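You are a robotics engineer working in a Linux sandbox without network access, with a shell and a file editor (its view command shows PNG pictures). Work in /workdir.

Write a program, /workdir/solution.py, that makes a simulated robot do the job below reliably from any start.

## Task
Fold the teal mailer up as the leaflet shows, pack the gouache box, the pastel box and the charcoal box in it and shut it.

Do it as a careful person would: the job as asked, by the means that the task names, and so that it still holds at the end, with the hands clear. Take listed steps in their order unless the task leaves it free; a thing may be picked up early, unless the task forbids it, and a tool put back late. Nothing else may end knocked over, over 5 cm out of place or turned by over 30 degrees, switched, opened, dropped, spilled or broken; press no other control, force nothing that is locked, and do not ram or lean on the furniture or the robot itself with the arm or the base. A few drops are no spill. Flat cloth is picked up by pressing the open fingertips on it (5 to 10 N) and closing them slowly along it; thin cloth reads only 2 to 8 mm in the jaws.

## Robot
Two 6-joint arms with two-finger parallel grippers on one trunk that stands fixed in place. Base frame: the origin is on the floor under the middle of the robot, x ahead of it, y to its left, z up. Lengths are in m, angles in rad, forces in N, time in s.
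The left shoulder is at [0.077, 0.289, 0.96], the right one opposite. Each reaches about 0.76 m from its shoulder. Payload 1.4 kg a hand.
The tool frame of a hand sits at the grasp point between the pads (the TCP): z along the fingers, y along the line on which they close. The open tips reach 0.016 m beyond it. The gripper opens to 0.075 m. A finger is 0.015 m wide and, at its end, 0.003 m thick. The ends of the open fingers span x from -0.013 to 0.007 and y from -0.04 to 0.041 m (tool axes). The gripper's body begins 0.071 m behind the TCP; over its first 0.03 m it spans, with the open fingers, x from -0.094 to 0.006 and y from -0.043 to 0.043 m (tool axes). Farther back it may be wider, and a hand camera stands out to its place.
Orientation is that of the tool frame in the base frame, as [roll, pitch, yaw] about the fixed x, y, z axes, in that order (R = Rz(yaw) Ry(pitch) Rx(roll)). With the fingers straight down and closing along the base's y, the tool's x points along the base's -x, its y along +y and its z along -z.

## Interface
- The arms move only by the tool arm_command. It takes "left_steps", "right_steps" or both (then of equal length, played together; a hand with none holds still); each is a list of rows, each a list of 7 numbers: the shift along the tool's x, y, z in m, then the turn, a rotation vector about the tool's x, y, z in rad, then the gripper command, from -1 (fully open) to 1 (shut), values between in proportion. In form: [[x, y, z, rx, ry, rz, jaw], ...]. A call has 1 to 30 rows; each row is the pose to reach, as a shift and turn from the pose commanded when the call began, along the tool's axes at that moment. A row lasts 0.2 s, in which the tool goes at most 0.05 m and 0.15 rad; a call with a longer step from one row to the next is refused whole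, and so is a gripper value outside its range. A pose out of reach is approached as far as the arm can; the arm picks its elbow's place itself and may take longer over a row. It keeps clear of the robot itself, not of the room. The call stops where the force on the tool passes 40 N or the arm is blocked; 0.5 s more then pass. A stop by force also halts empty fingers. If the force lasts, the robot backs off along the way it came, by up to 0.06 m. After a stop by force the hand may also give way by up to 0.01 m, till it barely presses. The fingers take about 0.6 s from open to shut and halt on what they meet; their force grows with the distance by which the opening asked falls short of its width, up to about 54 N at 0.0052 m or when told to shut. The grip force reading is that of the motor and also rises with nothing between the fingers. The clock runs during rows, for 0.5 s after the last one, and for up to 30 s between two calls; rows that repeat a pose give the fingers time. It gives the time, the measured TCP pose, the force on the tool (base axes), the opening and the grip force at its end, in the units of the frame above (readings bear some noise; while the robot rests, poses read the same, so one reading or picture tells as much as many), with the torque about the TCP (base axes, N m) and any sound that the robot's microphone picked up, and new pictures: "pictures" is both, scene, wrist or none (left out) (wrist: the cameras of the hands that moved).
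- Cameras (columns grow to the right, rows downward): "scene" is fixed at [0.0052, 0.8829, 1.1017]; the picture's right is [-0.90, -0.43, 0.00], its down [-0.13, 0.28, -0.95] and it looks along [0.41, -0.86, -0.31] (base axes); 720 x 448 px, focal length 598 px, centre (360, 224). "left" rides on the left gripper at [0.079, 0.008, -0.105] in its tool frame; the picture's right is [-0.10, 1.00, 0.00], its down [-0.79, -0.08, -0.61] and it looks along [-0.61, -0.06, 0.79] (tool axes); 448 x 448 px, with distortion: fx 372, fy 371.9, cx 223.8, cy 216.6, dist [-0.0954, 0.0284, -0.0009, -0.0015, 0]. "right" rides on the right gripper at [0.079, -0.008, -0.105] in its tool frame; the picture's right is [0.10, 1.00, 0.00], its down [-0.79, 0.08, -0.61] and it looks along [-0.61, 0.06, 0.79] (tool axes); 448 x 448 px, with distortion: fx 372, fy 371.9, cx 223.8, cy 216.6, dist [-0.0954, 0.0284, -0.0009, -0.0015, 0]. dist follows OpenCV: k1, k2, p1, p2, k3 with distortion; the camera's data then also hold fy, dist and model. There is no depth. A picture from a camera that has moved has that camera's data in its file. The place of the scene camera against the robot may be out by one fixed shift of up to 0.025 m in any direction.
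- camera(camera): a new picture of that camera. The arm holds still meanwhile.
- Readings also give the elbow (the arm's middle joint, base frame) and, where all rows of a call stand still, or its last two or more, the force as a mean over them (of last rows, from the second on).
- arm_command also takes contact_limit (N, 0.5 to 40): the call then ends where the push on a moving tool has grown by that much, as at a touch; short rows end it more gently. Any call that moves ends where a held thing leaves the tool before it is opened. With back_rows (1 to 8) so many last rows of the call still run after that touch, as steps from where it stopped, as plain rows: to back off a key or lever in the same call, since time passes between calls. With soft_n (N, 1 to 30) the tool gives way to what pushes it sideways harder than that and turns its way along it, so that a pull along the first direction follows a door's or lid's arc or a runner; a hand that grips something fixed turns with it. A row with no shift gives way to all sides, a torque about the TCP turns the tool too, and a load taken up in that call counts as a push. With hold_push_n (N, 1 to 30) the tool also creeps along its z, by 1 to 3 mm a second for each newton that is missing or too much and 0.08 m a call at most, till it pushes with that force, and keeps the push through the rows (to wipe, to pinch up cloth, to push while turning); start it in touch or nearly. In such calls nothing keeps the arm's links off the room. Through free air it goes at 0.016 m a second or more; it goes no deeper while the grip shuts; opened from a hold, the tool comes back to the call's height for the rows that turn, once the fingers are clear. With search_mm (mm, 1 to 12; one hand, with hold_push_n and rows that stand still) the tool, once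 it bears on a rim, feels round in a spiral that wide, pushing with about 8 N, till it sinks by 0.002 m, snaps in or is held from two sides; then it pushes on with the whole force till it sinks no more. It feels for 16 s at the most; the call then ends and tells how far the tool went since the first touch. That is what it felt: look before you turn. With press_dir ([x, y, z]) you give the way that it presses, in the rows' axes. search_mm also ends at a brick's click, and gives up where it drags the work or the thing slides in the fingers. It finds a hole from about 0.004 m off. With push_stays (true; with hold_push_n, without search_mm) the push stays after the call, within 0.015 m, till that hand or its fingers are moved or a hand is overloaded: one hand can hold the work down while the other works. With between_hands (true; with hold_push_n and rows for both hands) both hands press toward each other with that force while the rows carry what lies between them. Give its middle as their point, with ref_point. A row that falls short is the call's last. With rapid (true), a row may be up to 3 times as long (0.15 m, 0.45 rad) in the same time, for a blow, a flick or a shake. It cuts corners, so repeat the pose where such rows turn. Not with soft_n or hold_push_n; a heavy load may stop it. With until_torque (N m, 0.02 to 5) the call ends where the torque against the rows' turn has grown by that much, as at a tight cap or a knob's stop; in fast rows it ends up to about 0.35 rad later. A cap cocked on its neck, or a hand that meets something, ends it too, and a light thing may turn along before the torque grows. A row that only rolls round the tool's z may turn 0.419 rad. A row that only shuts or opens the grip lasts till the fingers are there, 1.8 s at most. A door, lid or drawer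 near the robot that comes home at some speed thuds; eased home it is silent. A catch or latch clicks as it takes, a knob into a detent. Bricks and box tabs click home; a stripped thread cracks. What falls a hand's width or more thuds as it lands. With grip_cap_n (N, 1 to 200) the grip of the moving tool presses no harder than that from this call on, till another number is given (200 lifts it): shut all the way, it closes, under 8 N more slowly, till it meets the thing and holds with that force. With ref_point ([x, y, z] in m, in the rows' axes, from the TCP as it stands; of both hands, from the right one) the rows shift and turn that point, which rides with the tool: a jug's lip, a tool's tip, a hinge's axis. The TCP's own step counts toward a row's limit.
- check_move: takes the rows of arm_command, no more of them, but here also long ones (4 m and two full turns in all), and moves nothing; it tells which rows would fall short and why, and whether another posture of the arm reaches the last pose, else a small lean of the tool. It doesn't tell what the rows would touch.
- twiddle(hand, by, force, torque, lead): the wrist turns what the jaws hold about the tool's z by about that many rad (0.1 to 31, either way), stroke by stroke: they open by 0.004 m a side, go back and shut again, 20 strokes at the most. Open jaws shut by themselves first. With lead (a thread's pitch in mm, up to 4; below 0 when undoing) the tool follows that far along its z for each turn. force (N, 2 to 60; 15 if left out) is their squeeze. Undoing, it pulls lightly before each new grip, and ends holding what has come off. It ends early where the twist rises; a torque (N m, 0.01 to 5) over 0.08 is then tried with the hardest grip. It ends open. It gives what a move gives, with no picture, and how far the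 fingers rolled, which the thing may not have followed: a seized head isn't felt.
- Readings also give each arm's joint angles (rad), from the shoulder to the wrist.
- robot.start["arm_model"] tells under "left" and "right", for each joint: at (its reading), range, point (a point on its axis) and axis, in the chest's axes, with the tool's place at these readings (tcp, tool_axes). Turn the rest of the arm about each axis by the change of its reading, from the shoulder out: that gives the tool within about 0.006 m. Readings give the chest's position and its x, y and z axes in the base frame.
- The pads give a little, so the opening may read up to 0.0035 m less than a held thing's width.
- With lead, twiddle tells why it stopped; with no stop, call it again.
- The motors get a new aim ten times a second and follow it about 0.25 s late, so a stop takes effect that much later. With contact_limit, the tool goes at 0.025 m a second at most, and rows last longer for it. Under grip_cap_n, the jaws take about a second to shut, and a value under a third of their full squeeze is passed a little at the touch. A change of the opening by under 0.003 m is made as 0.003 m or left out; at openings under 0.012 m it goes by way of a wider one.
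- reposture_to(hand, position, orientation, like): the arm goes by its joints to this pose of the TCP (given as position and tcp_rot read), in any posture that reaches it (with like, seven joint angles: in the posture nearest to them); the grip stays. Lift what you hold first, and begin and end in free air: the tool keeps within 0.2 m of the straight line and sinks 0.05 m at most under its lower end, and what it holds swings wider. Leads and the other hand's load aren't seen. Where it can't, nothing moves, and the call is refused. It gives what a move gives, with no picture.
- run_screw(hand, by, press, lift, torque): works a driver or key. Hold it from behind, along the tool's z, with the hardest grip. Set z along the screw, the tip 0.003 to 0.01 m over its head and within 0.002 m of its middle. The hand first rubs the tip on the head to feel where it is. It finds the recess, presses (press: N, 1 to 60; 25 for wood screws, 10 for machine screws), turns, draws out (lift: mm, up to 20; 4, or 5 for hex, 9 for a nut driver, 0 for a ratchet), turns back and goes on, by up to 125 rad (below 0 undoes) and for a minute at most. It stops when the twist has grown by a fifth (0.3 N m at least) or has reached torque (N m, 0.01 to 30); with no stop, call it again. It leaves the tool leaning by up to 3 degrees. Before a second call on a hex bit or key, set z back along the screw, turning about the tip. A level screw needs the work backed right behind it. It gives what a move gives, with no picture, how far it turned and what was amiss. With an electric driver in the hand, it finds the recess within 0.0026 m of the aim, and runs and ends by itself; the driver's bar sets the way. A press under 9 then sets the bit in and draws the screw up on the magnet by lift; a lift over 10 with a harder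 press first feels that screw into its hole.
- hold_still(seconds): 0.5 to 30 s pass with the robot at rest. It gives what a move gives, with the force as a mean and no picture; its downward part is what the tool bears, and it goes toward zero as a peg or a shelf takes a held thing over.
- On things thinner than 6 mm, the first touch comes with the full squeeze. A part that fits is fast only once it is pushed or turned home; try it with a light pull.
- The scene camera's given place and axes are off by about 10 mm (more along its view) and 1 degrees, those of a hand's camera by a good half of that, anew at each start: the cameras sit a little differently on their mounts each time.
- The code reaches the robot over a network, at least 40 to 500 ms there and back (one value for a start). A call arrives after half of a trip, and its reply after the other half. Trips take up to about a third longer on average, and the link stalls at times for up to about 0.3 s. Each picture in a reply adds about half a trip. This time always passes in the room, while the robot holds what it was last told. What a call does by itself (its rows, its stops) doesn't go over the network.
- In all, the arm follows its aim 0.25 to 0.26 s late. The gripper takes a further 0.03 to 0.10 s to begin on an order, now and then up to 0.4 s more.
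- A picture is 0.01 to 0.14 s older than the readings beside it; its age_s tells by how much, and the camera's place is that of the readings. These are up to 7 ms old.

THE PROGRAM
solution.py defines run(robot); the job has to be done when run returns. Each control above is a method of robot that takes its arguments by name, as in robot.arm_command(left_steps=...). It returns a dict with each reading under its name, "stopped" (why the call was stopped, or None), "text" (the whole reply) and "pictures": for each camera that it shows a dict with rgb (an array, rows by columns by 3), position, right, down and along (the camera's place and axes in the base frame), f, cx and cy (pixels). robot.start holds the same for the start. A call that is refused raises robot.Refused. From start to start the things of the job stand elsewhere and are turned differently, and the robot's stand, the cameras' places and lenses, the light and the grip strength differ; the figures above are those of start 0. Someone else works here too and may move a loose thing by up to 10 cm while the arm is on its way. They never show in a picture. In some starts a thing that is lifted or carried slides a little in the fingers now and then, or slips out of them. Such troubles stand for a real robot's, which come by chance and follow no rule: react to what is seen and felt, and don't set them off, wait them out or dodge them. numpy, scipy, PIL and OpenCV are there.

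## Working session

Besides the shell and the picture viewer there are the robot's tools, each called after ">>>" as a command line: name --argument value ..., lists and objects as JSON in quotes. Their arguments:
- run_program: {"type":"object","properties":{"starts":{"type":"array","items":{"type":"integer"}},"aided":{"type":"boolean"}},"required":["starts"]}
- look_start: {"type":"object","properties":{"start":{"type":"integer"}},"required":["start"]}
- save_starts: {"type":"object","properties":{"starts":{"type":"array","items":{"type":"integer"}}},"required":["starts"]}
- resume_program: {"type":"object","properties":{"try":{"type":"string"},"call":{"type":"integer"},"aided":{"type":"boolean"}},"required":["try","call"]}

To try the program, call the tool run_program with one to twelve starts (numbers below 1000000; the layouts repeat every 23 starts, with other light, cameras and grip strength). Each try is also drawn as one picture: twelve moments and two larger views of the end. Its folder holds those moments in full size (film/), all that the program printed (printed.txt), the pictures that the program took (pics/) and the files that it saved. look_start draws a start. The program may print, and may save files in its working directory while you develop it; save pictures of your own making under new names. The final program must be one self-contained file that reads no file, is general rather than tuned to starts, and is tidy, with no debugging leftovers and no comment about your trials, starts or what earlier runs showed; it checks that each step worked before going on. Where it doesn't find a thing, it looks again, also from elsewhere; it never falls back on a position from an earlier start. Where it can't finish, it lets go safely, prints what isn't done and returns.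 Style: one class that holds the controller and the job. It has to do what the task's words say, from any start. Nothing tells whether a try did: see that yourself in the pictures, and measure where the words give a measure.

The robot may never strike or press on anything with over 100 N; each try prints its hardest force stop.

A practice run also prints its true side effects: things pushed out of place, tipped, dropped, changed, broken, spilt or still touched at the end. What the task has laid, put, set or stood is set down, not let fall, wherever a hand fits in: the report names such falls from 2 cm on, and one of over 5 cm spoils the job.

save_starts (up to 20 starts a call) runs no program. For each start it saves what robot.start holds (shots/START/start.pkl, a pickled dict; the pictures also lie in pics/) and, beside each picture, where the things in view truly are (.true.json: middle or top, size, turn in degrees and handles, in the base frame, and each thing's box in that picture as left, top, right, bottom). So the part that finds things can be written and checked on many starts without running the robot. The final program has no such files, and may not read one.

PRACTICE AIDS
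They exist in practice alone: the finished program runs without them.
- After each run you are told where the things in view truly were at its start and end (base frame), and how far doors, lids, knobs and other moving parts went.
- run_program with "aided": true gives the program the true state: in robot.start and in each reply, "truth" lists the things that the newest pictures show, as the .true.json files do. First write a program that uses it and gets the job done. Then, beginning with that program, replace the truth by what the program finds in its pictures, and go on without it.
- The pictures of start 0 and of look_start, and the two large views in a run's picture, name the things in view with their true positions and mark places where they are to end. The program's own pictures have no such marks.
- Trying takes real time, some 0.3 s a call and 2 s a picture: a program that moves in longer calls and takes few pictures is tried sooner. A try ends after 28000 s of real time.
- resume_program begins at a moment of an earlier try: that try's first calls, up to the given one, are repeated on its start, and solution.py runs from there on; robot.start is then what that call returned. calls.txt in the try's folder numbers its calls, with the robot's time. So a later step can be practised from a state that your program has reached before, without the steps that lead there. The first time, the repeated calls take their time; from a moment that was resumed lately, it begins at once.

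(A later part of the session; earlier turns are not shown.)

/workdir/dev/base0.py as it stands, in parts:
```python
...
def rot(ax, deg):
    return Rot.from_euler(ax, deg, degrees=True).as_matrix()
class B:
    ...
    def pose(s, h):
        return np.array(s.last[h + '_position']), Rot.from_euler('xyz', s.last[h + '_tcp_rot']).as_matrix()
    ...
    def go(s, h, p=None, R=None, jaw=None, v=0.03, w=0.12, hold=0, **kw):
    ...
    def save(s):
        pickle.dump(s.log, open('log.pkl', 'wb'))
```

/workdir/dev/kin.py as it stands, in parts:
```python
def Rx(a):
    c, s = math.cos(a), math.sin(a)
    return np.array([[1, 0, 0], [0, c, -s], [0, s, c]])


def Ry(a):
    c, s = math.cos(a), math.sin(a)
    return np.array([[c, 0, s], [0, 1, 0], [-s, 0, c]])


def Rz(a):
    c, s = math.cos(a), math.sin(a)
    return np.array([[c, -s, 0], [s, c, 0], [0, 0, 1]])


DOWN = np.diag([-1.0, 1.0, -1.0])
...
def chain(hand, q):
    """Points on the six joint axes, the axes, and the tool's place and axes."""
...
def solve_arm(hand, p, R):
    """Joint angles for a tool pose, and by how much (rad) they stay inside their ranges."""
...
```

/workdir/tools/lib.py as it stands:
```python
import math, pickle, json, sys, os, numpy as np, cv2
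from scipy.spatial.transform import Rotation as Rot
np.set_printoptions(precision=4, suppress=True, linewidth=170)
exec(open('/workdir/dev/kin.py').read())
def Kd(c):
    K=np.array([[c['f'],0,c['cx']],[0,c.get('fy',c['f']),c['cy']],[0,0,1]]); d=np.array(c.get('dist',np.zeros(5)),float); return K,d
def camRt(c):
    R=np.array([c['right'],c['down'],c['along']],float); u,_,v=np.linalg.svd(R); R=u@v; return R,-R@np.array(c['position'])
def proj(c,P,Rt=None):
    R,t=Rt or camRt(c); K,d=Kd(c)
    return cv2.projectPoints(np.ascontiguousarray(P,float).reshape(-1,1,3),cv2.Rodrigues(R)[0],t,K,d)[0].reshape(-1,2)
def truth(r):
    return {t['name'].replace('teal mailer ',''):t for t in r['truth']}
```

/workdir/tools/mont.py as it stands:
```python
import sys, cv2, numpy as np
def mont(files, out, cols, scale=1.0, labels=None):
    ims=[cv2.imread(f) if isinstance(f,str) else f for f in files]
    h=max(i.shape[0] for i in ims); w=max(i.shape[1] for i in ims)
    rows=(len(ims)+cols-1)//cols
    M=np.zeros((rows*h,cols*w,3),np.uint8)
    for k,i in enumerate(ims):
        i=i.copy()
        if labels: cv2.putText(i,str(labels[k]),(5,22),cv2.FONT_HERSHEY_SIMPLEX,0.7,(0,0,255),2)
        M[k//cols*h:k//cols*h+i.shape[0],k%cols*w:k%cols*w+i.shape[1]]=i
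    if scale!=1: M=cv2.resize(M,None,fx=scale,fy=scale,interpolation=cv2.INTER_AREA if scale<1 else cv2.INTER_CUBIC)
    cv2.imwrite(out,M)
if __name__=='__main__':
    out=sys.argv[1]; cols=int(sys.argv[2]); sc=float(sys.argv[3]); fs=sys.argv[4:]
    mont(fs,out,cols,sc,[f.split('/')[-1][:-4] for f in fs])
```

View /workdir/view/a.png

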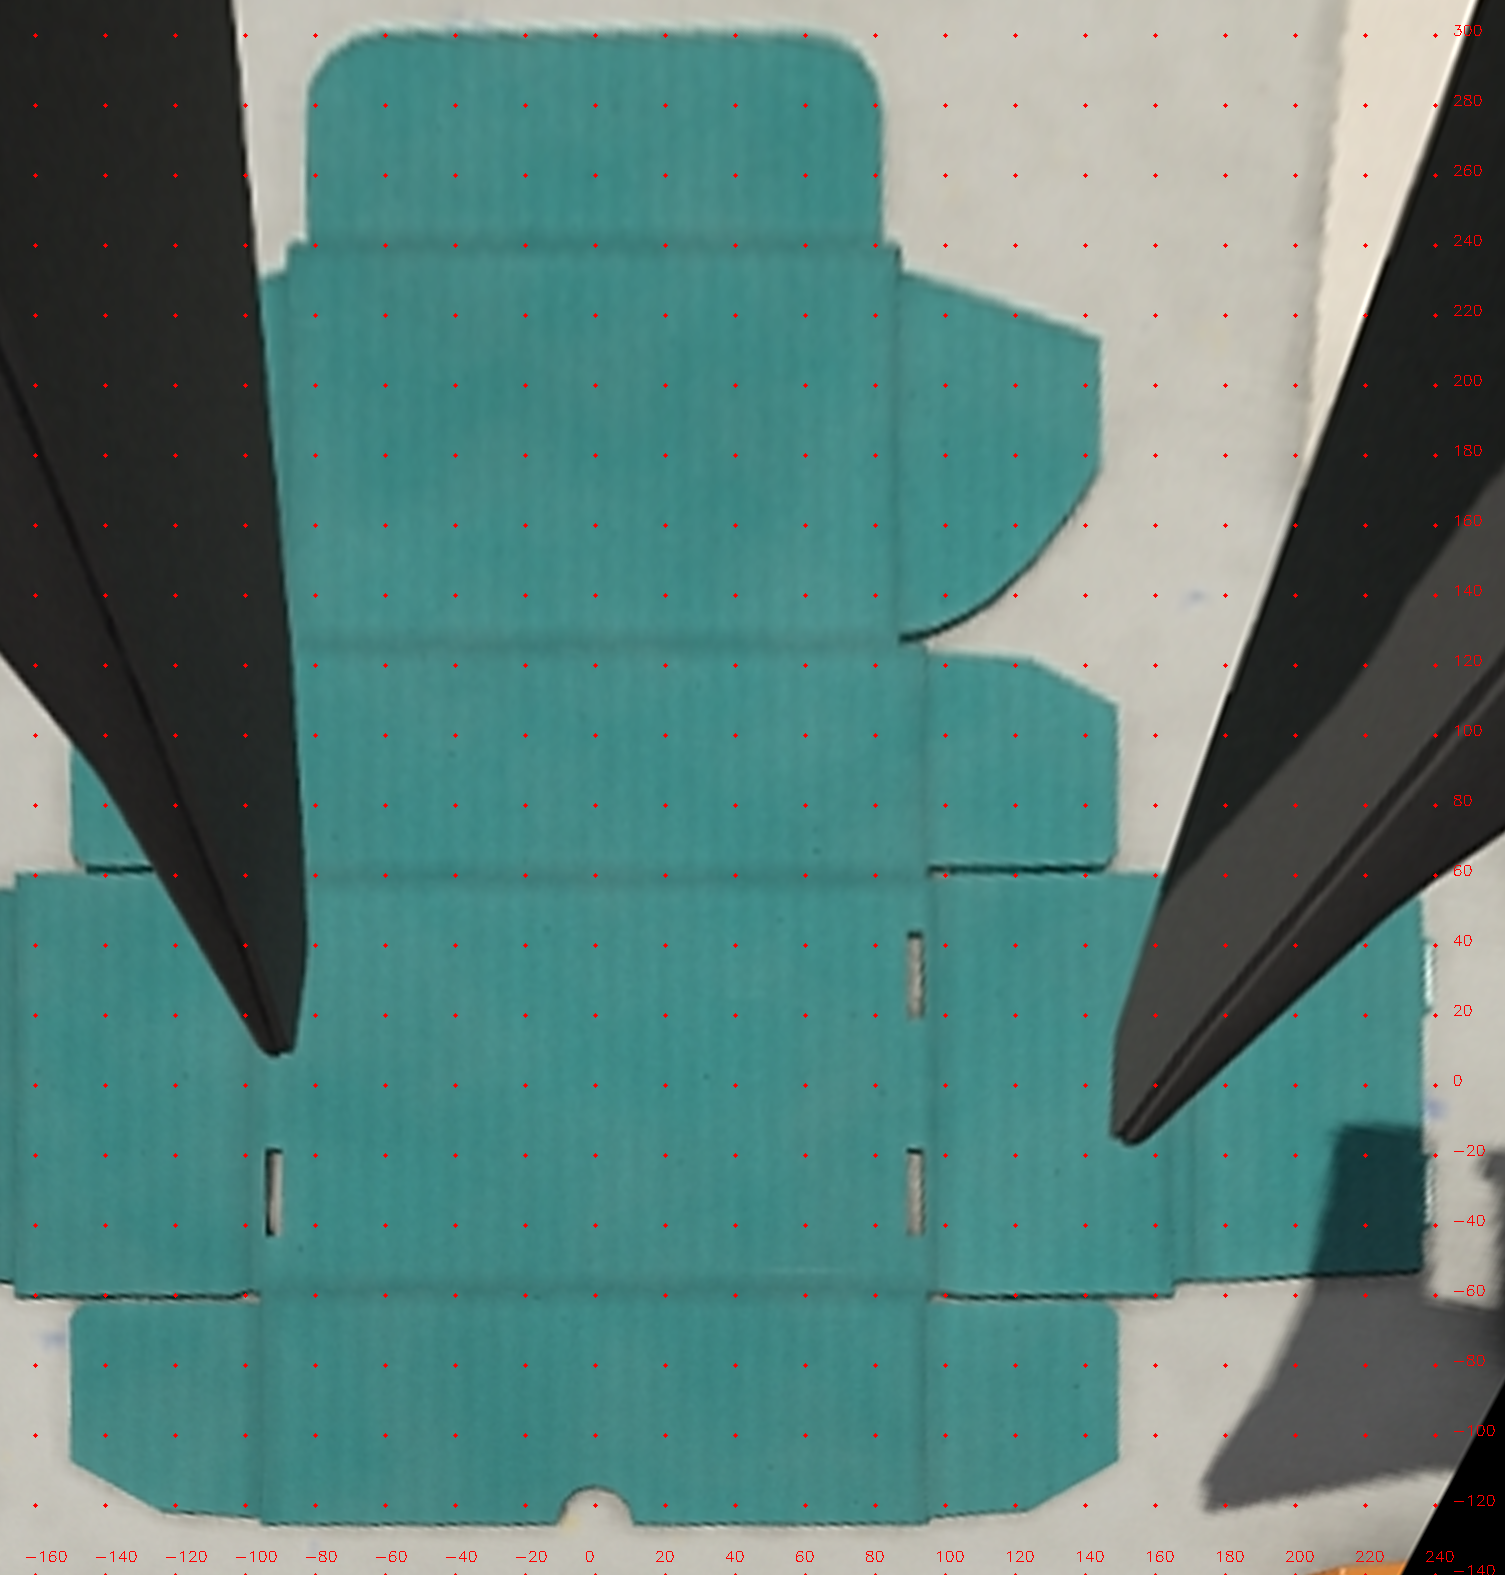

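```bash
cd /workdir
cat > dev/base1.py <<'E'
import math, pickle, os, time
import numpy as np, cv2
from scipy.spatial.transform import Rotation as Rot
np.set_printoptions(precision=4, suppress=True, linewidth=160)
E
cat dev/kin.py >> dev/base1.py; sed -n '/^def rot/,$p' dev/base0.py >> dev/base1.py
cat > dev/e1.py <<'E'
def run(robot):
    b = B(robot)
    T = {t['name']: t for t in robot.start['truth']}['teal mailer']; c = np.array(T['centre'])
    rng = np.random.default_rng(1)
    def path_ok(h, p, R):
        p0, R0 = b.cmd[h]; rv = Rot.from_matrix(R0.T @ R).as_rotvec()
        return np.linalg.norm(rv) < 3 and all(solve_arm(h, p0 + (p - p0) * t, R0 @ Rot.from_rotvec(rv * t).as_matrix())[1] > 0.06 for t in np.linspace(0, 1, 12))
    for h, o, park in (('left', 'right', [0.3, -0.35, 0.96]), ('right', 'left', [0.3, 0.42, 0.95])):
        b.go(o, park, DOWN)
        n = 0
        while n < 30:
            p = c + [rng.uniform(-.14, .08), rng.uniform(-.15, .15), rng.uniform(.03, .2)]
            R = Rz(rng.uniform(-1.7, 1.7)) @ Ry(rng.uniform(-.6, .5)) @ Rx(rng.uniform(-.5, .5)) @ DOWN
            cp = p + R @ [0.079, 0, -0.105]; al = R @ [-0.61, 0, 0.79]
            if al[2] > -0.55 or cp[0] < 0.24 or cp[2] < 0.82: continue
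            hit = cp + al * (0.743 - cp[2]) / al[2]
            if np.linalg.norm(hit[:2] - c[:2] - [0.04, 0]) > 0.14 or not path_ok(h, p, R): continue
            r = b.go(h, p, R, jaw=-1 if n % 5 else 1, hold=2, pictures='wrist'); n += 1
            if 'out of reach' in r['text'] or r['stopped']:
                print(h, n, r['stopped'], r.get(h + ' hand out of reach, approached as far as the arm can')); b.cmd[h] = b.pose(h)
        b.go(h, b.cmd[h][0] * [1, 1, 0] + [0, 0, .9], DOWN, jaw=-1)
    b.save()
E
cat dev/base1.py dev/e1.py > solution.py
```

```text
(no output)
```

>>> run_program --starts '[18]' --aided true

```text
start 18: the program ran to its end; ended at 204 s after 64 calls; force stops 0; side effects: none; picture: runs/005_start18/film.png
truly, at the start (base frame, m): teal mailer middle [0.328, 0.04, 0.741], turned -63.0 degrees; gouache box middle [0.447, -0.325, 0.748], turned -38.0 degrees; teal mailer inside top [0.332, 0.042, 0.743], turned -63.0 degrees; pastel box middle [0.322, -0.321, 0.748], turned 6.0 degrees; charcoal box middle [0.405, -0.192, 0.751], turned 28.0 degrees; teal mailer front wall middle [0.246, -0.001, 0.741], turned to 0.0 degrees (shut 90.0, open 0.0); teal mailer right front ear middle [0.301, -0.109, 0.741], turned to -0.0 degrees (shut 90.0, open 0.0); teal mailer right inner wall middle [0.42, -0.144, 0.741], turned to -0.0 degrees (shut 90.0, open 0.0); teal mailer left front ear middle [0.192, 0.108, 0.741], turned to -0.0 degrees (shut 90.0, open 0.0); teal mailer right wall top middle [0.404, -0.111, 0.742], turned to -0.0 degrees (shut 90.0, open 0.0); teal mailer left outer wall middle [0.269, 0.158, 0.741], turned to -0.0 degrees (shut 90.0, open 0.0); teal mailer right outer wall middle [0.387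, -0.078, 0.742], turned to 0.0 degrees (shut 90.0, open 0.0); teal mailer back wall middle [0.411, 0.081, 0.741], turned to -0.0 degrees (shut 90.0, open 0.0); teal mailer left wall top middle [0.253, 0.191, 0.741], turned to 0.0 degrees (shut 90.0, open 0.0); teal mailer left back ear middle [0.355, 0.189, 0.741], turned to 0.0 degrees (shut 90.0, open 0.0); teal mailer left inner wall middle [0.236, 0.223, 0.741], turned to 0.0 degrees (shut 90.0, open 0.0)
truly, at the end (base frame, m): teal mailer middle [0.328, 0.04, 0.741], turned -63.0 degrees; gouache box middle [0.447, -0.325, 0.748], turned -38.0 degrees; teal mailer inside top [0.332, 0.042, 0.743], turned -63.0 degrees; pastel box middle [0.322, -0.321, 0.748], turned 6.0 degrees; charcoal box middle [0.404, -0.192, 0.751], turned 28.0 degrees; teal mailer right front ear middle [0.301, -0.109, 0.742], turned to -0.0 degrees (shut 90.0, open 0.0); teal mailer right outer wall middle [0.387, -0.078, 0.742], turned to 0.0 degrees (shut 90.0, open 0.0); teal mailer right wall top middle [0.404, -0.111, 0.742], turned to -0.0 degrees (shut 90.0, open 0.0); teal mailer right inner wall middle [0.42, -0.143, 0.742], turned to -0.0 degrees (shut 90.0, open 0.0); teal mailer front wall middle [0.246, -0.001, 0.742], turned to 0.0 degrees (shut 90.0, open 0.0); teal mailer right back ear middle [0.464, -0.027, 0.741], turned to 0.0 degrees (shut 90.0, open 0.0); teal mailer back wall middle [0.411, 0.082, 0.741], turned to -0.0 degrees (shut 90.0, open 0.0); teal mailer left front ear middle [0.192, 0.108, 0.742], turned to -0.0 degrees (shut 90.0, open 0.0); teal mailer right lid wing middle [0.542, 0.022, 0.741], turned to 0.0 degrees (shut 90.0, open 0.0); teal mailer left outer wall middle [0.269, 0.158, 0.741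], turned to 0.0 degrees (shut 90.0, open 0.0); teal mailer left inner wall middle [0.236, 0.224, 0.741], turned to -0.0 degrees (shut 90.0, open 0.0)
truly, parts that move: teal mailer front wall turns from 90 (shut) to 0 (open) degrees: 0 at the start, 0 to 0 on the way, 0 at the end; teal mailer right front ear turns from 90 (shut) to 0 (open) degrees: -0 at the start, -0 to -0 on the way, -0 at the end; teal mailer right inner wall turns from 90 (shut) to 0 (open) degrees: -0 at the start, -0 to -0 on the way, -0 at the end; teal mailer left front ear turns from 90 (shut) to 0 (open) degrees: -0 at the start, -0 to -0 on the way, -0 at the end; teal mailer right wall top turns from 90 (shut) to 0 (open) degrees: -0 at the start, -0 to -0 on the way, -0 at the end; teal mailer left outer wall turns from 90 (shut) to 0 (open) degrees: -0 at the start, -0 to -0 on the way, 0 at the end; teal mailer right outer wall turns from 90 (shut) to 0 (open) degrees: 0 at the start, 0 to 0 on the way, 0 at the end; teal mailer back wall turns from 90 (shut) to 0 (open) degrees: -0 at the start, -0 to -0 on the way, -0 at the end
```

```bash
cd /workdir; cat runs/005_start18/printed.txt | cut -c1-200
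cat > tools/flat.py <<'E'
exec(open('/workdir/tools/lib.py').read())
from scipy.optimize import least_squares
HALF=[[(0,-114.5),(5.5,-116),(9.5,-120),(11,-125.5),(95,-125.5)],[(95,-123.5),(123,-121.5),(149,-107),(149,-65)],[(152,-60),(165.4,-60)],[(166,-55.5),(172,-55.5),(236.5,-53.5),(236.5,-43)],[(236.5,-18),(236.5,18)],[(236.5,43),(236.5,53.5),(172,55.5),(166,55.5)],[(165.4,60),(152,60)],[(149,65),(149,108),(124,122),(102,123.5)],[(102,131),(110,135),(120,143),(130,155),(144,176),(144,213),(87,233)],[(82,243),(82,280),(80.5,288),(76,294.5),(69.5,299),(62,300.5),(0,300.5)],[(89.3,-42),(89.3,-20)],[(94,-20),(94,-42)],[(89.3,20),(89.3,42)],[(94,42),(94,20)]]
def samples(step=4):
    P=[];N=[];I=[];k=0
    for ch in HALF:
        for a,b in zip(ch[:-1],ch[1:]):
            a=np.array(a,float);b=np.array(b,float);l=np.linalg.norm(b-a);n=max(1,int(l/step));t=(b-a)/l
            for s in (np.arange(n)+.5)/n:
                for m in (1,-1): P.append((a+(b-a)*s)*(m,1));N.append(np.array([t[1],-t[0]])*(m,1));I.append(k)
            k+=1
    z=np.zeros((len(P),1)); return np.c_[P,z]/1000,np.c_[N,z],np.array(I)
P,N,I=samples()
def teal(rgb):
    f=cv2.GaussianBlur(rgb.astype(np.float32),(0,0),.7); return (f[...,1]+f[...,2])/2-f[...,0], f.mean(2)
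def find(c,Rt,reach,D,S,mask):
    a=proj(c,P,Rt); t=proj(c,P+np.c_[-N[:,1],N[:,0],N[:,2]]*.001,Rt)-a; o=proj(c,P+N*.001,Rt)-a
    n=np.c_[t[:,1],-t[:,0]]; n/=np.linalg.norm(n,axis=1)[:,None]; n*=np.sign((n*o).sum(1))[:,None]
    pc=P@Rt[0].T+Rt[1]
    s=np.arange(-reach-3,reach+3.01,.5); X=(a[:,None]+n[:,None]*s[None,:,None]).astype(np.float32)
    g=lambda im:cv2.remap(im,X[...,0],X[...,1],cv2.INTER_LINEAR,borderValue=float('nan'))
    d=g(D); r=d/(g(S)+10); m=g(mask)
    step=d[:,:-4]-d[:,4:]; step=step[:,4:-4]
    ok=(r[:,:-12]>.3)&(r[:,12:]<.25 if reach>3 else True)&(m[:,:-12]<.01)&(m[:,12:]<.01)
    sc=np.where(ok&np.isfinite(step),step,0)*np.exp(-.5*(s[6:-6]/reach/1.2)**2)
    j=sc.argmax(1); i=np.arange(len(j)); good=(sc[i,j]>.25*d[i,j])&(sc[i,j]>4)&(j>0)&(j<sc.shape[1]-1)&(pc[:,2]>.03)&(np.hypot(pc[:,0],pc[:,1])<pc[:,2]*.95)
    j=np.clip(j,1,sc.shape[1]-2); y0,y1,y2=step[i,j-1],step[i,j],step[i,j+1]
    with np.errstate(all='ignore'): e=s[6:-6][j]+.5*np.clip(np.nan_to_num(.5*(y0-y2)/(y0-2*y1+y2)),-1,1)
    return good,a+n*e[:,None],n
def fit(c,Rt,reaches=(50,35,25,15,8,5,3,3)):
    D,S=teal(c['rgb']); r=D/(S+10)
    mask=cv2.dilate(cv2.morphologyEx(((r<.15)&(S<.33*np.percentile(S,95))).astype(np.uint8),cv2.MORPH_OPEN,np.ones((7,7))),np.ones((3,3))).astype(np.float32)
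    R,t=Rt; R00,t00=Rt
    for reach in reaches:
        good,x,n=find(c,(R,t),reach,D,S,mask)
        if good.sum()<20: return None
        def upd(v):
            Q=Rot.from_rotvec(v[:3]).as_matrix(); return Q@R,Q@t+v[3:]
        def res(v):
            Q=upd(v); return np.r_[((proj(c,P[good],Q)-x[good])*n[good]).sum(1),Rot.from_matrix(Q[0]@R00.T).as_rotvec()*reach*4,(Q[0].T@Q[1]-R00.T@t00)*reach*40]
        o=least_squares(res,np.zeros(6),loss='cauchy',f_scale=max(.6,reach/4)); R,t=upd(o.x)
    e=o.fun[:-6]; inl=np.abs(e)<1.5
    idx=np.flatnonzero(good)[inl]
    return dict(Rt=(R,t),idx=idx,x=x[idx],n=n[idx],rms=np.sqrt(np.mean(e[inl]**2)),e=e[inl],tot=good.sum())
E
cat > tools/c1.py <<'E'
exec(open('/workdir/tools/flat.py').read())
from mont import mont
L=pickle.load(open(sys.argv[1]+'/log.pkl','rb'))
T=truth(L[0])['teal mailer']; c0=np.array(T['centre']); c0[2]=.743; R0=Rz(np.radians(T['yaw']))
out=[];ims=[]
for r in L[1:]:
    for h,c in r['pictures'].items():
        R,t=camRt(c); f=fit(c,(R@R0,R@c0+t))
        im=c['rgb'][...,::-1].copy()
        if f:
            for q in f['x']: cv2.circle(im,tuple(int(v) for v in q),1,(0,0,255),-1)
            Rw=f['Rt'][0]@R0.T; pw=c0-Rw.T@f['Rt'][1]
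            Rt_=Rot.from_euler('xyz',r[h+'_tcp_rot']).as_matrix(); pt=np.array(r[h+'_position'])
            E=Rw.T@R; tip=pw+E@(pt-c['position'])
            print(h[0],len(f['idx']),f['tot'],'%.2f'%f['rms'],'rot(tool)',np.degrees(Rt_.T@Rot.from_matrix(E).as_rotvec()).round(1),'tcp',((tip-pt)*1000).round(1),'track',((pt-r['cmd'][h][0])*1000).round(1),np.degrees(Rot.from_matrix(Rt_@r['cmd'][h][1].T).as_rotvec()).round(1))
            out.append(dict(h=h,f=f,c={k:v for k,v in c.items() if k!='rgb'},r={k:v for k,v in r.items() if k!='pictures'}))
        ims.append(im)
pickle.dump((c0,R0,out),open(sys.argv[1]+'/fits.pkl','wb'))
mont(ims[::4],'view/a.png',5,.7)
E
python3 tools/c1.py runs/005_start18
```

```text
l 106 109 0.36 rot(tool) [-0.6  0.  -1.6] tcp [-4.6 -1.3 -5.9] track [ 0.5 -0.6  2. ] [-0.3 -0.2  0.4]
l 107 107 0.42 rot(tool) [-0.6  0.3 -1.7] tcp [-5.6  0.4 -5.8] track [ 0.8  0.1 -2.4] [0.1 0.5 0.3]
l 139 139 0.40 rot(tool) [-0.7 -0.8 -0.9] tcp [-4.9 -6.5 -1.3] track [ 1.  -0.  -2.1] [ 0.3 -0.2 -0.1]
l 169 171 0.40 rot(tool) [-0.2 -1.2 -1. ] tcp [-5.4 -6.2 -1.9] track [-0.6 -1.8 -0. ] [-0.2  0.3 -0.2]
l 39 40 0.14 rot(tool) [ 0.4 -1.2 -0.9] tcp [-0.6 -5.5 -3.2] track [-0.6  2.3  2.3] [-0.  -0.2 -0. ]
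l 82 82 0.33 rot(tool) [-0.8  0.3  0.1] tcp [-2.  -3.6 -4.1] track [-0.4 -1.5  1.5] [-0.3  0.   0.3]
l 22 22 0.23 rot(tool) [ 2.6  1.8 -1.4] tcp [ 1.5 -7.7 -1.9] track [ 0.7 -3.3  1.1] [-0.9 -0.1 -0.4]
l 142 143 0.34 rot(tool) [ 1.2 -0.2 -1.9] tcp [ 1.5 -6.2 -3.5] track [-0.7  0.6 -0.8] [-0.   0.4  0.3]
l 141 141 0.30 rot(tool) [ 1.1 -1.5 -0.4] tcp [-1.2 -6.4 -2.4] track [-1.3 -0.3 -0.8] [ 0.1 -0.   0.1]
l 42 42 0.20 rot(tool) [-1.7 -0.1 -2.3] tcp [-5.9 -3.9 -3.7] track [0.3 0.7 2.6] [ 0.  -0.1  0.2]
l 175 176 0.37 rot(tool) [-0.1 -1.2 -2. ] tcp [-5.9 -4.4 -6.2] track [ 0.2 -0.9  0.4] [-0.2  0.2 -0.3]
l 174 174 0.31 rot(tool) [-1.2 -0.3 -1. ] tcp [-6.8 -2.1 -2.4] track [-0.3  1.1 -1.1] [0.1 0.1 0.1]
l 88 95 0.35 rot(tool) [-0.9  0.1 -0.9] tcp [-5.3 -0.2 -2.7] track [-1.4 -0.1  1.7] [-0.4  0.  -0.3]
l 33 34 0.38 rot(tool) [-0.  -6.8 -1.8] tcp [ -5.7  10.1 -10. ] track [-0.2  0.2  1.3] [-0.4  0.1 -0. ]
l 81 81 0.49 rot(tool) [ 0.8 -1.6 -0.6] tcp [-1.8 -6.  -4.1] track [-0.4  0.9 -0.8] [ 0.3  0.2 -0.4]
l 147 148 0.39 rot(tool) [-0.3 -0.8 -1.3] tcp [-3.6 -6.9 -3.1] track [-0.2  0.3  1.2] [-0.3 -0.2  0.3]
l 246 249 0.38 rot(tool) [-0.5 -0.9 -2.3] tcp [-7.4 -3.5 -6.3] track [ 0.2  0.6 -1.1] [-0.2  0.4  0.2]
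l 118 125 0.40 rot(tool) [-0.9  0.  -1.7] tcp [-7.4 -2.  -4. ] track [ 0.2  0.6 -0.2] [0.1 0.  0.2]
l 109 110 0.52 rot(tool) [ 1.2 -0.9 -0.2] tcp [-0.8 -4.9  1.3] track [ 0.1 -1.   0.3] [ 0.  -0.1 -0.2]
l 122 122 0.32 rot(tool) [ 1.7 -1.1 -0.9] tcp [-1.  -5.6 -5.4] track [-1.9  0.2  2.2] [-0.3 -0.1 -0.2]
l 78 80 0.54 rot(tool) [ 0.9 -1.9 -1.6] tcp [-4.  -4.7 -7.4] track [-1.  -1.7  1.7] [-0.4 -0.1 -0. ]
l 153 156 0.29 rot(tool) [-1.8 -0.1 -1.3] tcp [-7.1 -1.4 -3.5] track [-1.8 -0.  -0.5] [ 0.1  0.1 -0. ]
l 146 150 0.48 rot(tool) [ 1.4 -0.9 -0.4] tcp [-0.1 -5.   0.4] track [-1.7 -1.2 -0.3] [-0.3  0.4 -0.3]
l 50 51 0.17 rot(tool) [ 2.7  1.1 -0.6] tcp [ 2.3 -0.8  2.3] track [-0.4 -0.3  0.1] [-0.5  0.1 -0.1]
l 26 28 0.33 rot(tool) [ 1.4 -7.3 -3.7] tcp [-6.1  5.7  2.8] track [-1.5  0.5 -2.5] [0.  0.5 0.1]
l 104 105 0.23 rot(tool) [ 1.7  0.1 -1.3] tcp [ 1.6 -4.3  1. ] track [-0.3  0.3 -1.1] [-0.   0.4 -0.2]
l 69 69 0.38 rot(tool) [ 1.5  0.3 -1.4] tcp [ 4.1 -2.9 -4.2] track [-1.   1.   1.4] [-0.1 -0.4 -0. ]
l 24 26 0.31 rot(tool) [-1.6 -2.5 -2.7] tcp [-5.4 -4.1 -0.4] track [-1.2  0.7 -1.7] [0.3 0.6 0.4]
l 78 78 0.40 rot(tool) [-0.5 -0.  -2.3] tcp [-7.5 -4.4 -8.4] track [-0.5 -0.7 -1.9] [0.3 0.3 0.3]
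l 37 38 0.26 rot(tool) [-0.2 -0.9 -1. ] tcp [-3.  -5.5 -4.7] track [ 0.3 -0.8  1.1] [-0.1 -0.1 -0.4]
r 122 123 0.31 rot(tool) [-2.4 -3.1 -1.3] tcp [-4.1 -0.   4.7] track [ 0.5 -1.9 -1.8] [-0.3  0.3  0.1]
r 100 101 0.41 rot(tool) [ 1.2 -3.9 -1.3] tcp [-1.8  4.7 -2. ] track [2.5 2.5 2.7] [ 0.4 -0.3 -0.1]
r 147 147 0.29 rot(tool) [-1.9 -4.1  0.4] tcp [-3.6  6.  -1.6] track [-0.1 -0.1 -3. ] [-0.   0.5  0.3]
r 94 97 0.43 rot(tool) [ 3.1 -3.4 -1.3] tcp [ 0.1  4.  -7.5] track [0.8 0.1 1.5] [-0.  -0.4  0. ]
r 147 148 0.30 rot(tool) [-2.4 -3.  -1. ] tcp [-7.4  3.9 -0.2] track [-0.3 -0.4 -3.2] [0.1 0.5 0.3]
r 95 96 0.23 rot(tool) [-0.4 -4.3 -1.2] tcp [ 0.2  1.2 -1.1] track [ 0.9 -0.4  2.7] [-0.  -0.2 -0.1]
r 63 64 0.29 rot(tool) [ 3.2 -2.3 -0.7] tcp [-2.2  4.4 -0.6] track [ 1.3 -0.3  1.1] [ 0.2 -0.  -0.2]
r 80 81 0.24 rot(tool) [ 2.  -3.9  0.5] tcp [-0.9  7.9 -2.8] track [1.4 0.7 0.2] [0.1 0.2 0.2]
r 80 80 0.29 rot(tool) [-0.1 -4.2 -0.6] tcp [-2.5  4.7 -2. ] track [ 0.5 -0.1  1.8] [ 0.1 -0.1  0.4]
r 95 96 0.45 rot(tool) [-2.4 -4.1 -1.3] tcp [-2.6  0.8 -6.1] track [-0.3 -0.1 -1.9] [-0.4 -0.1  0.3]
r 113 114 0.33 rot(tool) [ 2.8 -3.   0.8] tcp [-3.5  9.9 -1. ] track [-0.9 -0.6 -1.7] [-0.2  0.3 -0.3]
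r 107 108 0.31 rot(tool) [-3.6 -2.6 -0.5] tcp [-4.5  3.3  1.1] track [-0.8  0.2 -2.2] [-0.1  0.1  0.4]
r 80 80 0.44 rot(tool) [-4.6  0.2  0.6] tcp [-8.2  4.9  3.4] track [ 0.  -0.4  1.7] [0.3 0.2 0.1]
r 37 37 0.33 rot(tool) [ 1.3 -3.1  0.6] tcp [ 1.6  8.7 -6.3] track [ 0.3 -0.6 -1.6] [-0.1  0.1 -0.3]
r 50 50 0.19 rot(tool) [-4.  -1.3 -1.5] tcp [-5.5  1.7  3.5] track [-0.9  0.1 -1. ] [-0.   0.3  0.2]
r 147 148 0.38 rot(tool) [-0.6 -4.1  1.5] tcp [-5.4  6.6 -2.4] track [0.4 0.2 1.1] [ 0.2  0.  -0.3]
r 180 181 0.41 rot(tool) [ 2.6 -3.4  0.3] tcp [-3.5 10.6  0.5] track [ 1.1  1.3 -1. ] [ 0.1 -0.  -0.3]
r 100 100 0.27 rot(tool) [-4.6 -1.2 -0.8] tcp [-7.6  4.3  1.6] track [ 0.2  0.4 -1.6] [-0.3  0.   0.6]
r 57 57 0.25 rot(tool) [-5.3 -1.5 -0.7] tcp [-6.7  3.7 -3.2] track [ 2.2 -1.1  1.7] [ 0.  -0.2 -0.2]
r 85 85 0.39 rot(tool) [ 0.1 -1.8  0.1] tcp [ 1.6  8.5 -7.1] track [ 0.5  0.7 -0.6] [-0.   0.2 -0.3]
r 134 136 0.33 rot(tool) [ 1.5 -3.7  1.7] tcp [-3.9  6.6  5.4] track [-1.1 -0.5 -1.1] [-0.1  0.3 -0. ]
r 65 65 0.37 rot(tool) [-4.8  0.2  0. ] tcp [-7.9  5.1  1.4] track [-1.2 -0.1 -2.4] [-0.4  0.3  0.3]
r 99 102 0.33 rot(tool) [-3.4 -0.5 -2.2] tcp [-6.3 -0.3  5.8] track [ 0.7  0.8 -1.8] [-0.4  0.1 -0. ]
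r 167 167 0.31 rot(tool) [-0.6 -4.4  0.6] tcp [-0.7  4.5  2.4] track [-0.4  0.5 -1.1] [-0.1  0.3 -0.1]
r 25 30 0.61 rot(tool) [ 7.7 -6.6 11.9] tcp [  5.3  -3.4 -32. ] track [-0.1 -0.   1.1] [ 0.4 -0.2 -0.3]
r 234 234 0.31 rot(tool) [ 1.9 -3.9 -1.2] tcp [ 0.5  5.5 -3.6] track [0.4 0.6 0.3] [-0.2 -0.2  0.1]
r 58 59 0.22 rot(tool) [-4.8 -1.   0.1] tcp [-4.1  3.8 -1.4] track [1.2 0.4 1.5] [ 0.2 -0.1  0.1]
r 189 189 0.35 rot(tool) [ 2.7 -3.4  0.2] tcp [-0.6  8.1  0.6] track [ 0.9 -0.4 -2.1] [-0.  -0.1 -0.3]
r 79 79 0.38 rot(tool) [ 1.4 -4.  -0.7] tcp [0.5 3.  1.7] track [ 0.9 -1.1  1. ] [-0.2 -0.1  0.4]
r 170 171 0.28 rot(tool) [ 1.2 -4.  -0.9] tcp [ 1.   3.6 -0.1] track [ 1.3 -1.2 -1. ] [ 0.1 -0.   0.1]
```

View /workdir/view/a.png

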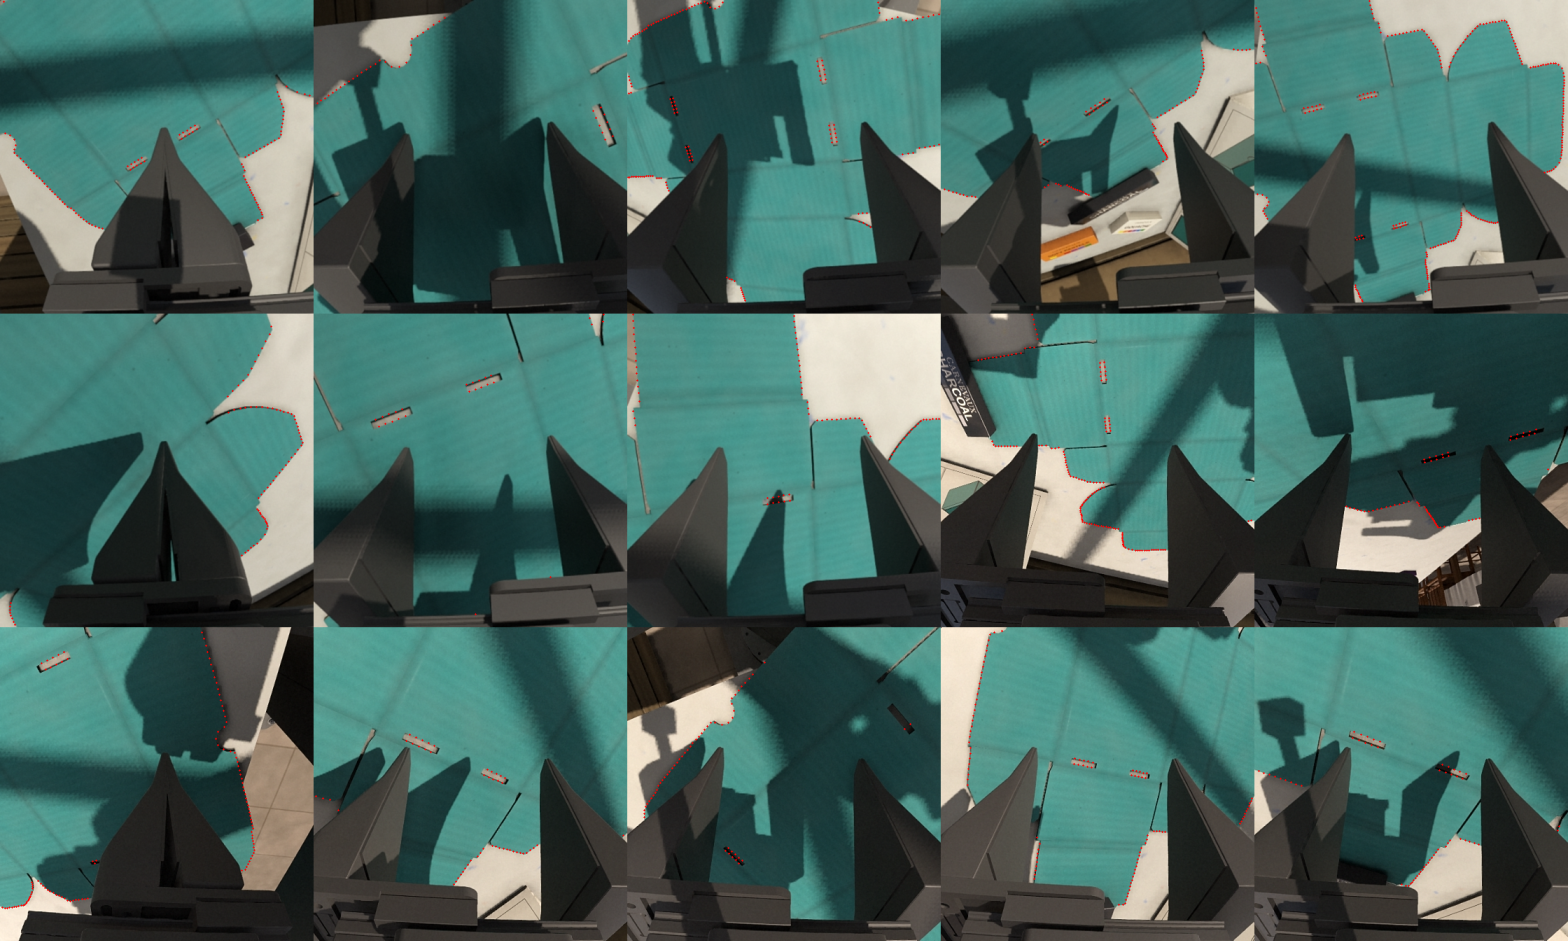

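```bash
cd /workdir; cat > tools/c2.py <<'E'
exec(open('/workdir/tools/flat.py').read())
c0,R0,out=pickle.load(open(sys.argv[1]+'/fits.pkl','rb'))
MASS=[(1,1.2,.5),(2,.9,.5),(3,.4,.5),(4,.35,.5),(5,.7,.4)]
def grav(h,q):
    pts,ax,p,R=chain(h,q); pts=np.vstack([pts,p]); tau=np.zeros(6)
    for j,m,f in MASS:
        c=pts[j]+(pts[j+1]-pts[j])*f
        if j==5: c=p-R[:,0]*.04-R[:,2]*.11
        for i in range(j+1): tau[i]+=ax[i]@np.cross(c-pts[i],[0,0,-9.81*m])
    return tau
for h in ['left','right']:
    O=[o for o in out if o['h']==h and len(o['f']['idx'])>45]
    prev=None
    for o in out:
        if o['h']!=h: continue
        r=o['r']; o['p']=np.array(r[h+'_position']); o['R']=Rot.from_euler('xyz',r[h+'_tcp_rot']).as_matrix()
        o['q']=solve_arm(h,o['p'],o['R'])[0]; o['tau']=grav(h,o['q'])
        o['dir']=np.tanh((o['q']-prev)*30) if prev is not None else np.zeros(6); prev=o['q']
        R,t=camRt(o['c']); o['mR']=o['R'].T@R.T; o['mp']=o['R'].T@(np.array(o['c']['position'])-o['p'])
    mR=Rot.from_matrix([o['mR'] for o in O]).mean().as_matrix(); mp=np.mean([o['mp'] for o in O],0); print(h,mp,np.std([o['mp'] for o in O],0))
    names=dict(mount=6,off=6,base=3,comp=6,back=6,tcp=3,gain=6,rotw=3,plin=9,rota=3,pa=3,f=1,sin=12)
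    def run(use):
        sl={};k=0
        for n in use: sl[n]=slice(k,k+names[n]);k+=names[n]
        def model(v,o):
            g=lambda n:v[sl[n]] if n in sl else np.zeros(names[n])
            q=o['q']+g('off')+g('comp')*o['tau']+g('back')*o['dir']+g('gain')*o['q']+g('sin')[:6]*np.sin(o['q'])+g('sin')[6:]*np.cos(o['q'])
            _,_,p,R=chain(h,q); A=Rz(o['q'][0])
            p=p+g('base')+A@g('pa')+g('plin').reshape(3,3)@(o['p']-c0)
            R=Rot.from_rotvec(g('rotw')+A@g('rota')).as_matrix()@R
            Rc=R@Rot.from_rotvec(g('mount')[:3]).as_matrix()@mR; pc=p+R@(mp+g('mount')[3:])
            return Rc,pc,g('f')[0]
        def res(v,reg=True):
            e=[]
            for o in O:
                Rc,pc,df=model(v,o); f=o['f']; c=dict(o['c']); c['f']*=1+df; c['fy']*=1+df
                e.append(((proj(c,P[f['idx']],(Rc.T@R0,Rc.T@(c0-pc)))-f['x'])*f['n']).sum(1))
            return np.concatenate(e+[v*10])
        s=least_squares(res,np.zeros(k),loss='soft_l1')
        print(use,'rms %.2f'%np.sqrt(np.mean(s.fun[:-k]**2)))
        for n in use: print('     ',n,(s.x[sl[n]]*1000).round(1))
    for use in (['mount','off','base'],['mount','off','base','comp'],['mount','off','base','comp','back'],['mount','rota','base','pa'],['mount','off','base','comp','back','pa','plin','f'],['mount','off','base','comp','back','pa','plin','f','sin']): run(use)
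E
python3 tools/c2.py runs/005_start18
```

```text
left [ 0.0792  0.008  -0.1045] [0.0004 0.0003 0.0002]
['mount', 'off', 'base'] rms 1.69
      mount [ 0.5  1.7 -8.9  2.2 -6.5 -0.2]
      off [  6.3   6.8  13.8 -39.1  -0.2   9.7]
      base [-3.2 -0.4  2.7]
['mount', 'off', 'base', 'comp'] rms 0.94
      mount [-1.1  5.6 -7.2  0.4 -6.2 -0.3]
      off [ 10.2 -62.1  34.3 -37.9   0.4   8. ]
      base [-2.4 -3.9 -4.3]
      comp [ -0.    3.9   1.3  12.    6.  412.3]
['mount', 'off', 'base', 'comp', 'back'] rms 0.87
      mount [-0.9  6.2 -7.3  0.3 -6.1 -0.4]
      off [  9.5 -54.5  26.4 -38.6  -0.1   8.1]
      base [-3.2 -3.  -4. ]
      comp [  0.    3.4   2.3   7.9   3.9 196.2]
      back [-1.   0.2 -0.6 -1.6 -0.2 -1.1]
['mount', 'rota', 'base', 'pa'] rms 1.42
      mount [ 4.4 10.1 -6.9 -1.  -5.6 -3.5]
      rota [  7.1 -35.5  17.7]
      base [ 2.  -3.6 -3.3]
      pa [-5.5  0.2 -3.3]
['mount', 'off', 'base', 'comp', 'back', 'pa', 'plin', 'f'] rms 0.65
      mount [ 2.7  7.3 -5.1  1.2 -5.   1. ]
      off [ 13.8 -24.1  17.  -37.4   4.8   5.7]
      base [-7.9  0.4  0.3]
      comp [ -0.    2.2  -0.4  15.7  -4.6 271.6]
      back [-0.7 -0.3 -0.1 -1.2 -0.1 -0.5]
      pa [ 2.7 -1.4  0.3]
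      plin [-10.6  -0.2  -9.5 -19.  -20.3   0.1  13.4   4.2  -7.1]
      f [-0.5]
['mount', 'off', 'base', 'comp', 'back', 'pa', 'plin', 'f', 'sin'] rms 0.59
      mount [ 2.3  6.8 -6.   0.2 -5.4 -1.7]
      off [ 25.5 -56.5  33.2 -43.4   1.6   6.7]
      base [-3.4 -3.  -2.9]
      comp [  0.   13.1 -10.6  16.4 -37.7 175. ]
      back [-0.5  0.   0.  -0.7  0.3 -0.2]
      pa [-7.1 -2.  -2.9]
      plin [ -3.7   0.8  -7.8 -13.1  -4.4   0.5  15.7   1.5   1.4]
      f [-0.]
      sin [  5.2 -94.4  -5.4 -17.8 -13.2  -1.9 -11.8   1.3   1.6  16.5   3.4  -1.3]
right [ 0.0796 -0.0072 -0.1042] [0.0006 0.0006 0.0002]
['mount', 'off', 'base'] rms 1.67
      mount [ 2.3 -0.2  3.3  1.5 -3.5 -3.8]
      off [  4.2   6.5   2.  -78.6   7.2  -3. ]
      base [-13.2  -4.1   1.8]
['mount', 'off', 'base', 'comp'] rms 1.19
      mount [ 0.3  1.2  5.2  0.  -3.8 -1.5]
      off [  6.8 -51.8  25.  -85.5   4.9  -4.7]
      base [-10.2  -2.   -0.6]
      comp [  0.    3.    2.4   7.9  14.4 432.1]
['mount', 'off', 'base', 'comp', 'back'] rms 1.02
      mount [ 0.4  2.   5.5 -0.2 -3.6 -2.5]
      off [  7.9 -38.   12.9 -85.7   5.   -5. ]
      base [-12.   -4.1  -0.4]
      comp [  0.    2.5   2.6   7.7   8.  169.1]
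      back [-2.  -0.8 -0.4  0.4 -0.1  0.2]
['mount', 'rota', 'base', 'pa'] rms 2.54
      mount [-9.7  8.  15.8 -1.7 -5.4 -4.4]
      rota [ -5.8 -85.7  15.2]
      base [-8.4 -2.  -1.8]
      pa [ 9.1  5.6 -1.8]
['mount', 'off', 'base', 'comp', 'back', 'pa', 'plin', 'f'] rms 0.71
      mount [ 0.2  2.3  2.4  0.9 -3.4 -3.7]
      off [  1.1 -11.9   7.6 -92.1   2.6  -2. ]
      base [-15.3  -1.7  -0.1]
      comp [ 0.   0.4  3.1  1.6 18.6 61.1]
      back [-1.4  0.1 -0.1 -0.1 -0.1 -0.1]
      pa [-2.6 -1.9 -0.1]
      plin [ -5.  -23.3 -11.6   3.7 -18.2   4.5  16.6  -4.9   9. ]
      f [4.]
['mount', 'off', 'base', 'comp', 'back', 'pa', 'plin', 'f', 'sin'] rms 0.60
      mount [-3.2 -2.8  1.1  0.2 -3.9 -1.9]
      off [  9.3 -42.6   6.  -94.4  18.8  -0.6]
      base [-16.4  -4.9   0.8]
      comp [   0.     1.6    4.1   -0.9 -309.2   64.3]
      back [-1.3 -0.2 -0.4  0.1  0.6 -0.2]
      pa [-0.7 -0.5  0.8]
      plin [ -1.5 -10.5 -17.8   6.2 -16.7   3.   20.6  -4.5  18.1]
      f [2.9]
      sin [  -8.5    8.1   -4.7  -10.2 -127.7   -0.8   -3.2   32.9  -12.9   -1.   -20.5   -3.4]
```

```bash
cd /workdir; python3 - <<'E'
s=open('tools/c2.py').read()
s=s.replace("sin=12)","sin=12,play=6,t0=3,com=3,piv=3)")
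s=s.replace("q=o['q']+g('off')+g('comp')*o['tau']","tau=o['tau']+np.cross(np.cross(o['R']@g('com'),[0,0,-7.]),[0,0,0]).sum()+o['ax']@np.cross(o['R']@g('com'),[0,0,-7.]); q=o['q']+g('play')*np.tanh(tau/(np.array([1,1,1,.08,.08,.03])*np.exp(np.r_[0,0,0,g('t0')*30])))+g('off')+g('comp')*tau")
s=s.replace("o['tau']=grav(h,o['q'])","o['tau']=grav(h,o['q']); o['ax']=chain(h,o['q'])[1]")
s=s.replace("for n in use: print('     ',n,(s.x[sl[n]]*1000).round(1))","print('     ',' '.join(n+str((s.x[sl[n]]*1000).round(1)) for n in use))")
i=s.index("    for use in (")
s=s[:i]+"    for use in (['mount','off','base','play'],['mount','off','base','play','com','t0'],['mount','off','base','play','com','t0','comp'],['mount','off','base','play','com','t0','back'],['mount','off','base','play','com','t0','back','comp','gain','pa']): run(use)\n"
open('tools/c3.py','w').write(s)
E
python3 tools/c3.py runs/005_start18
```

```text
Still running in the background as job /tmp/bash_jobs.1000/c7e26969e664 (pid 1299).
```

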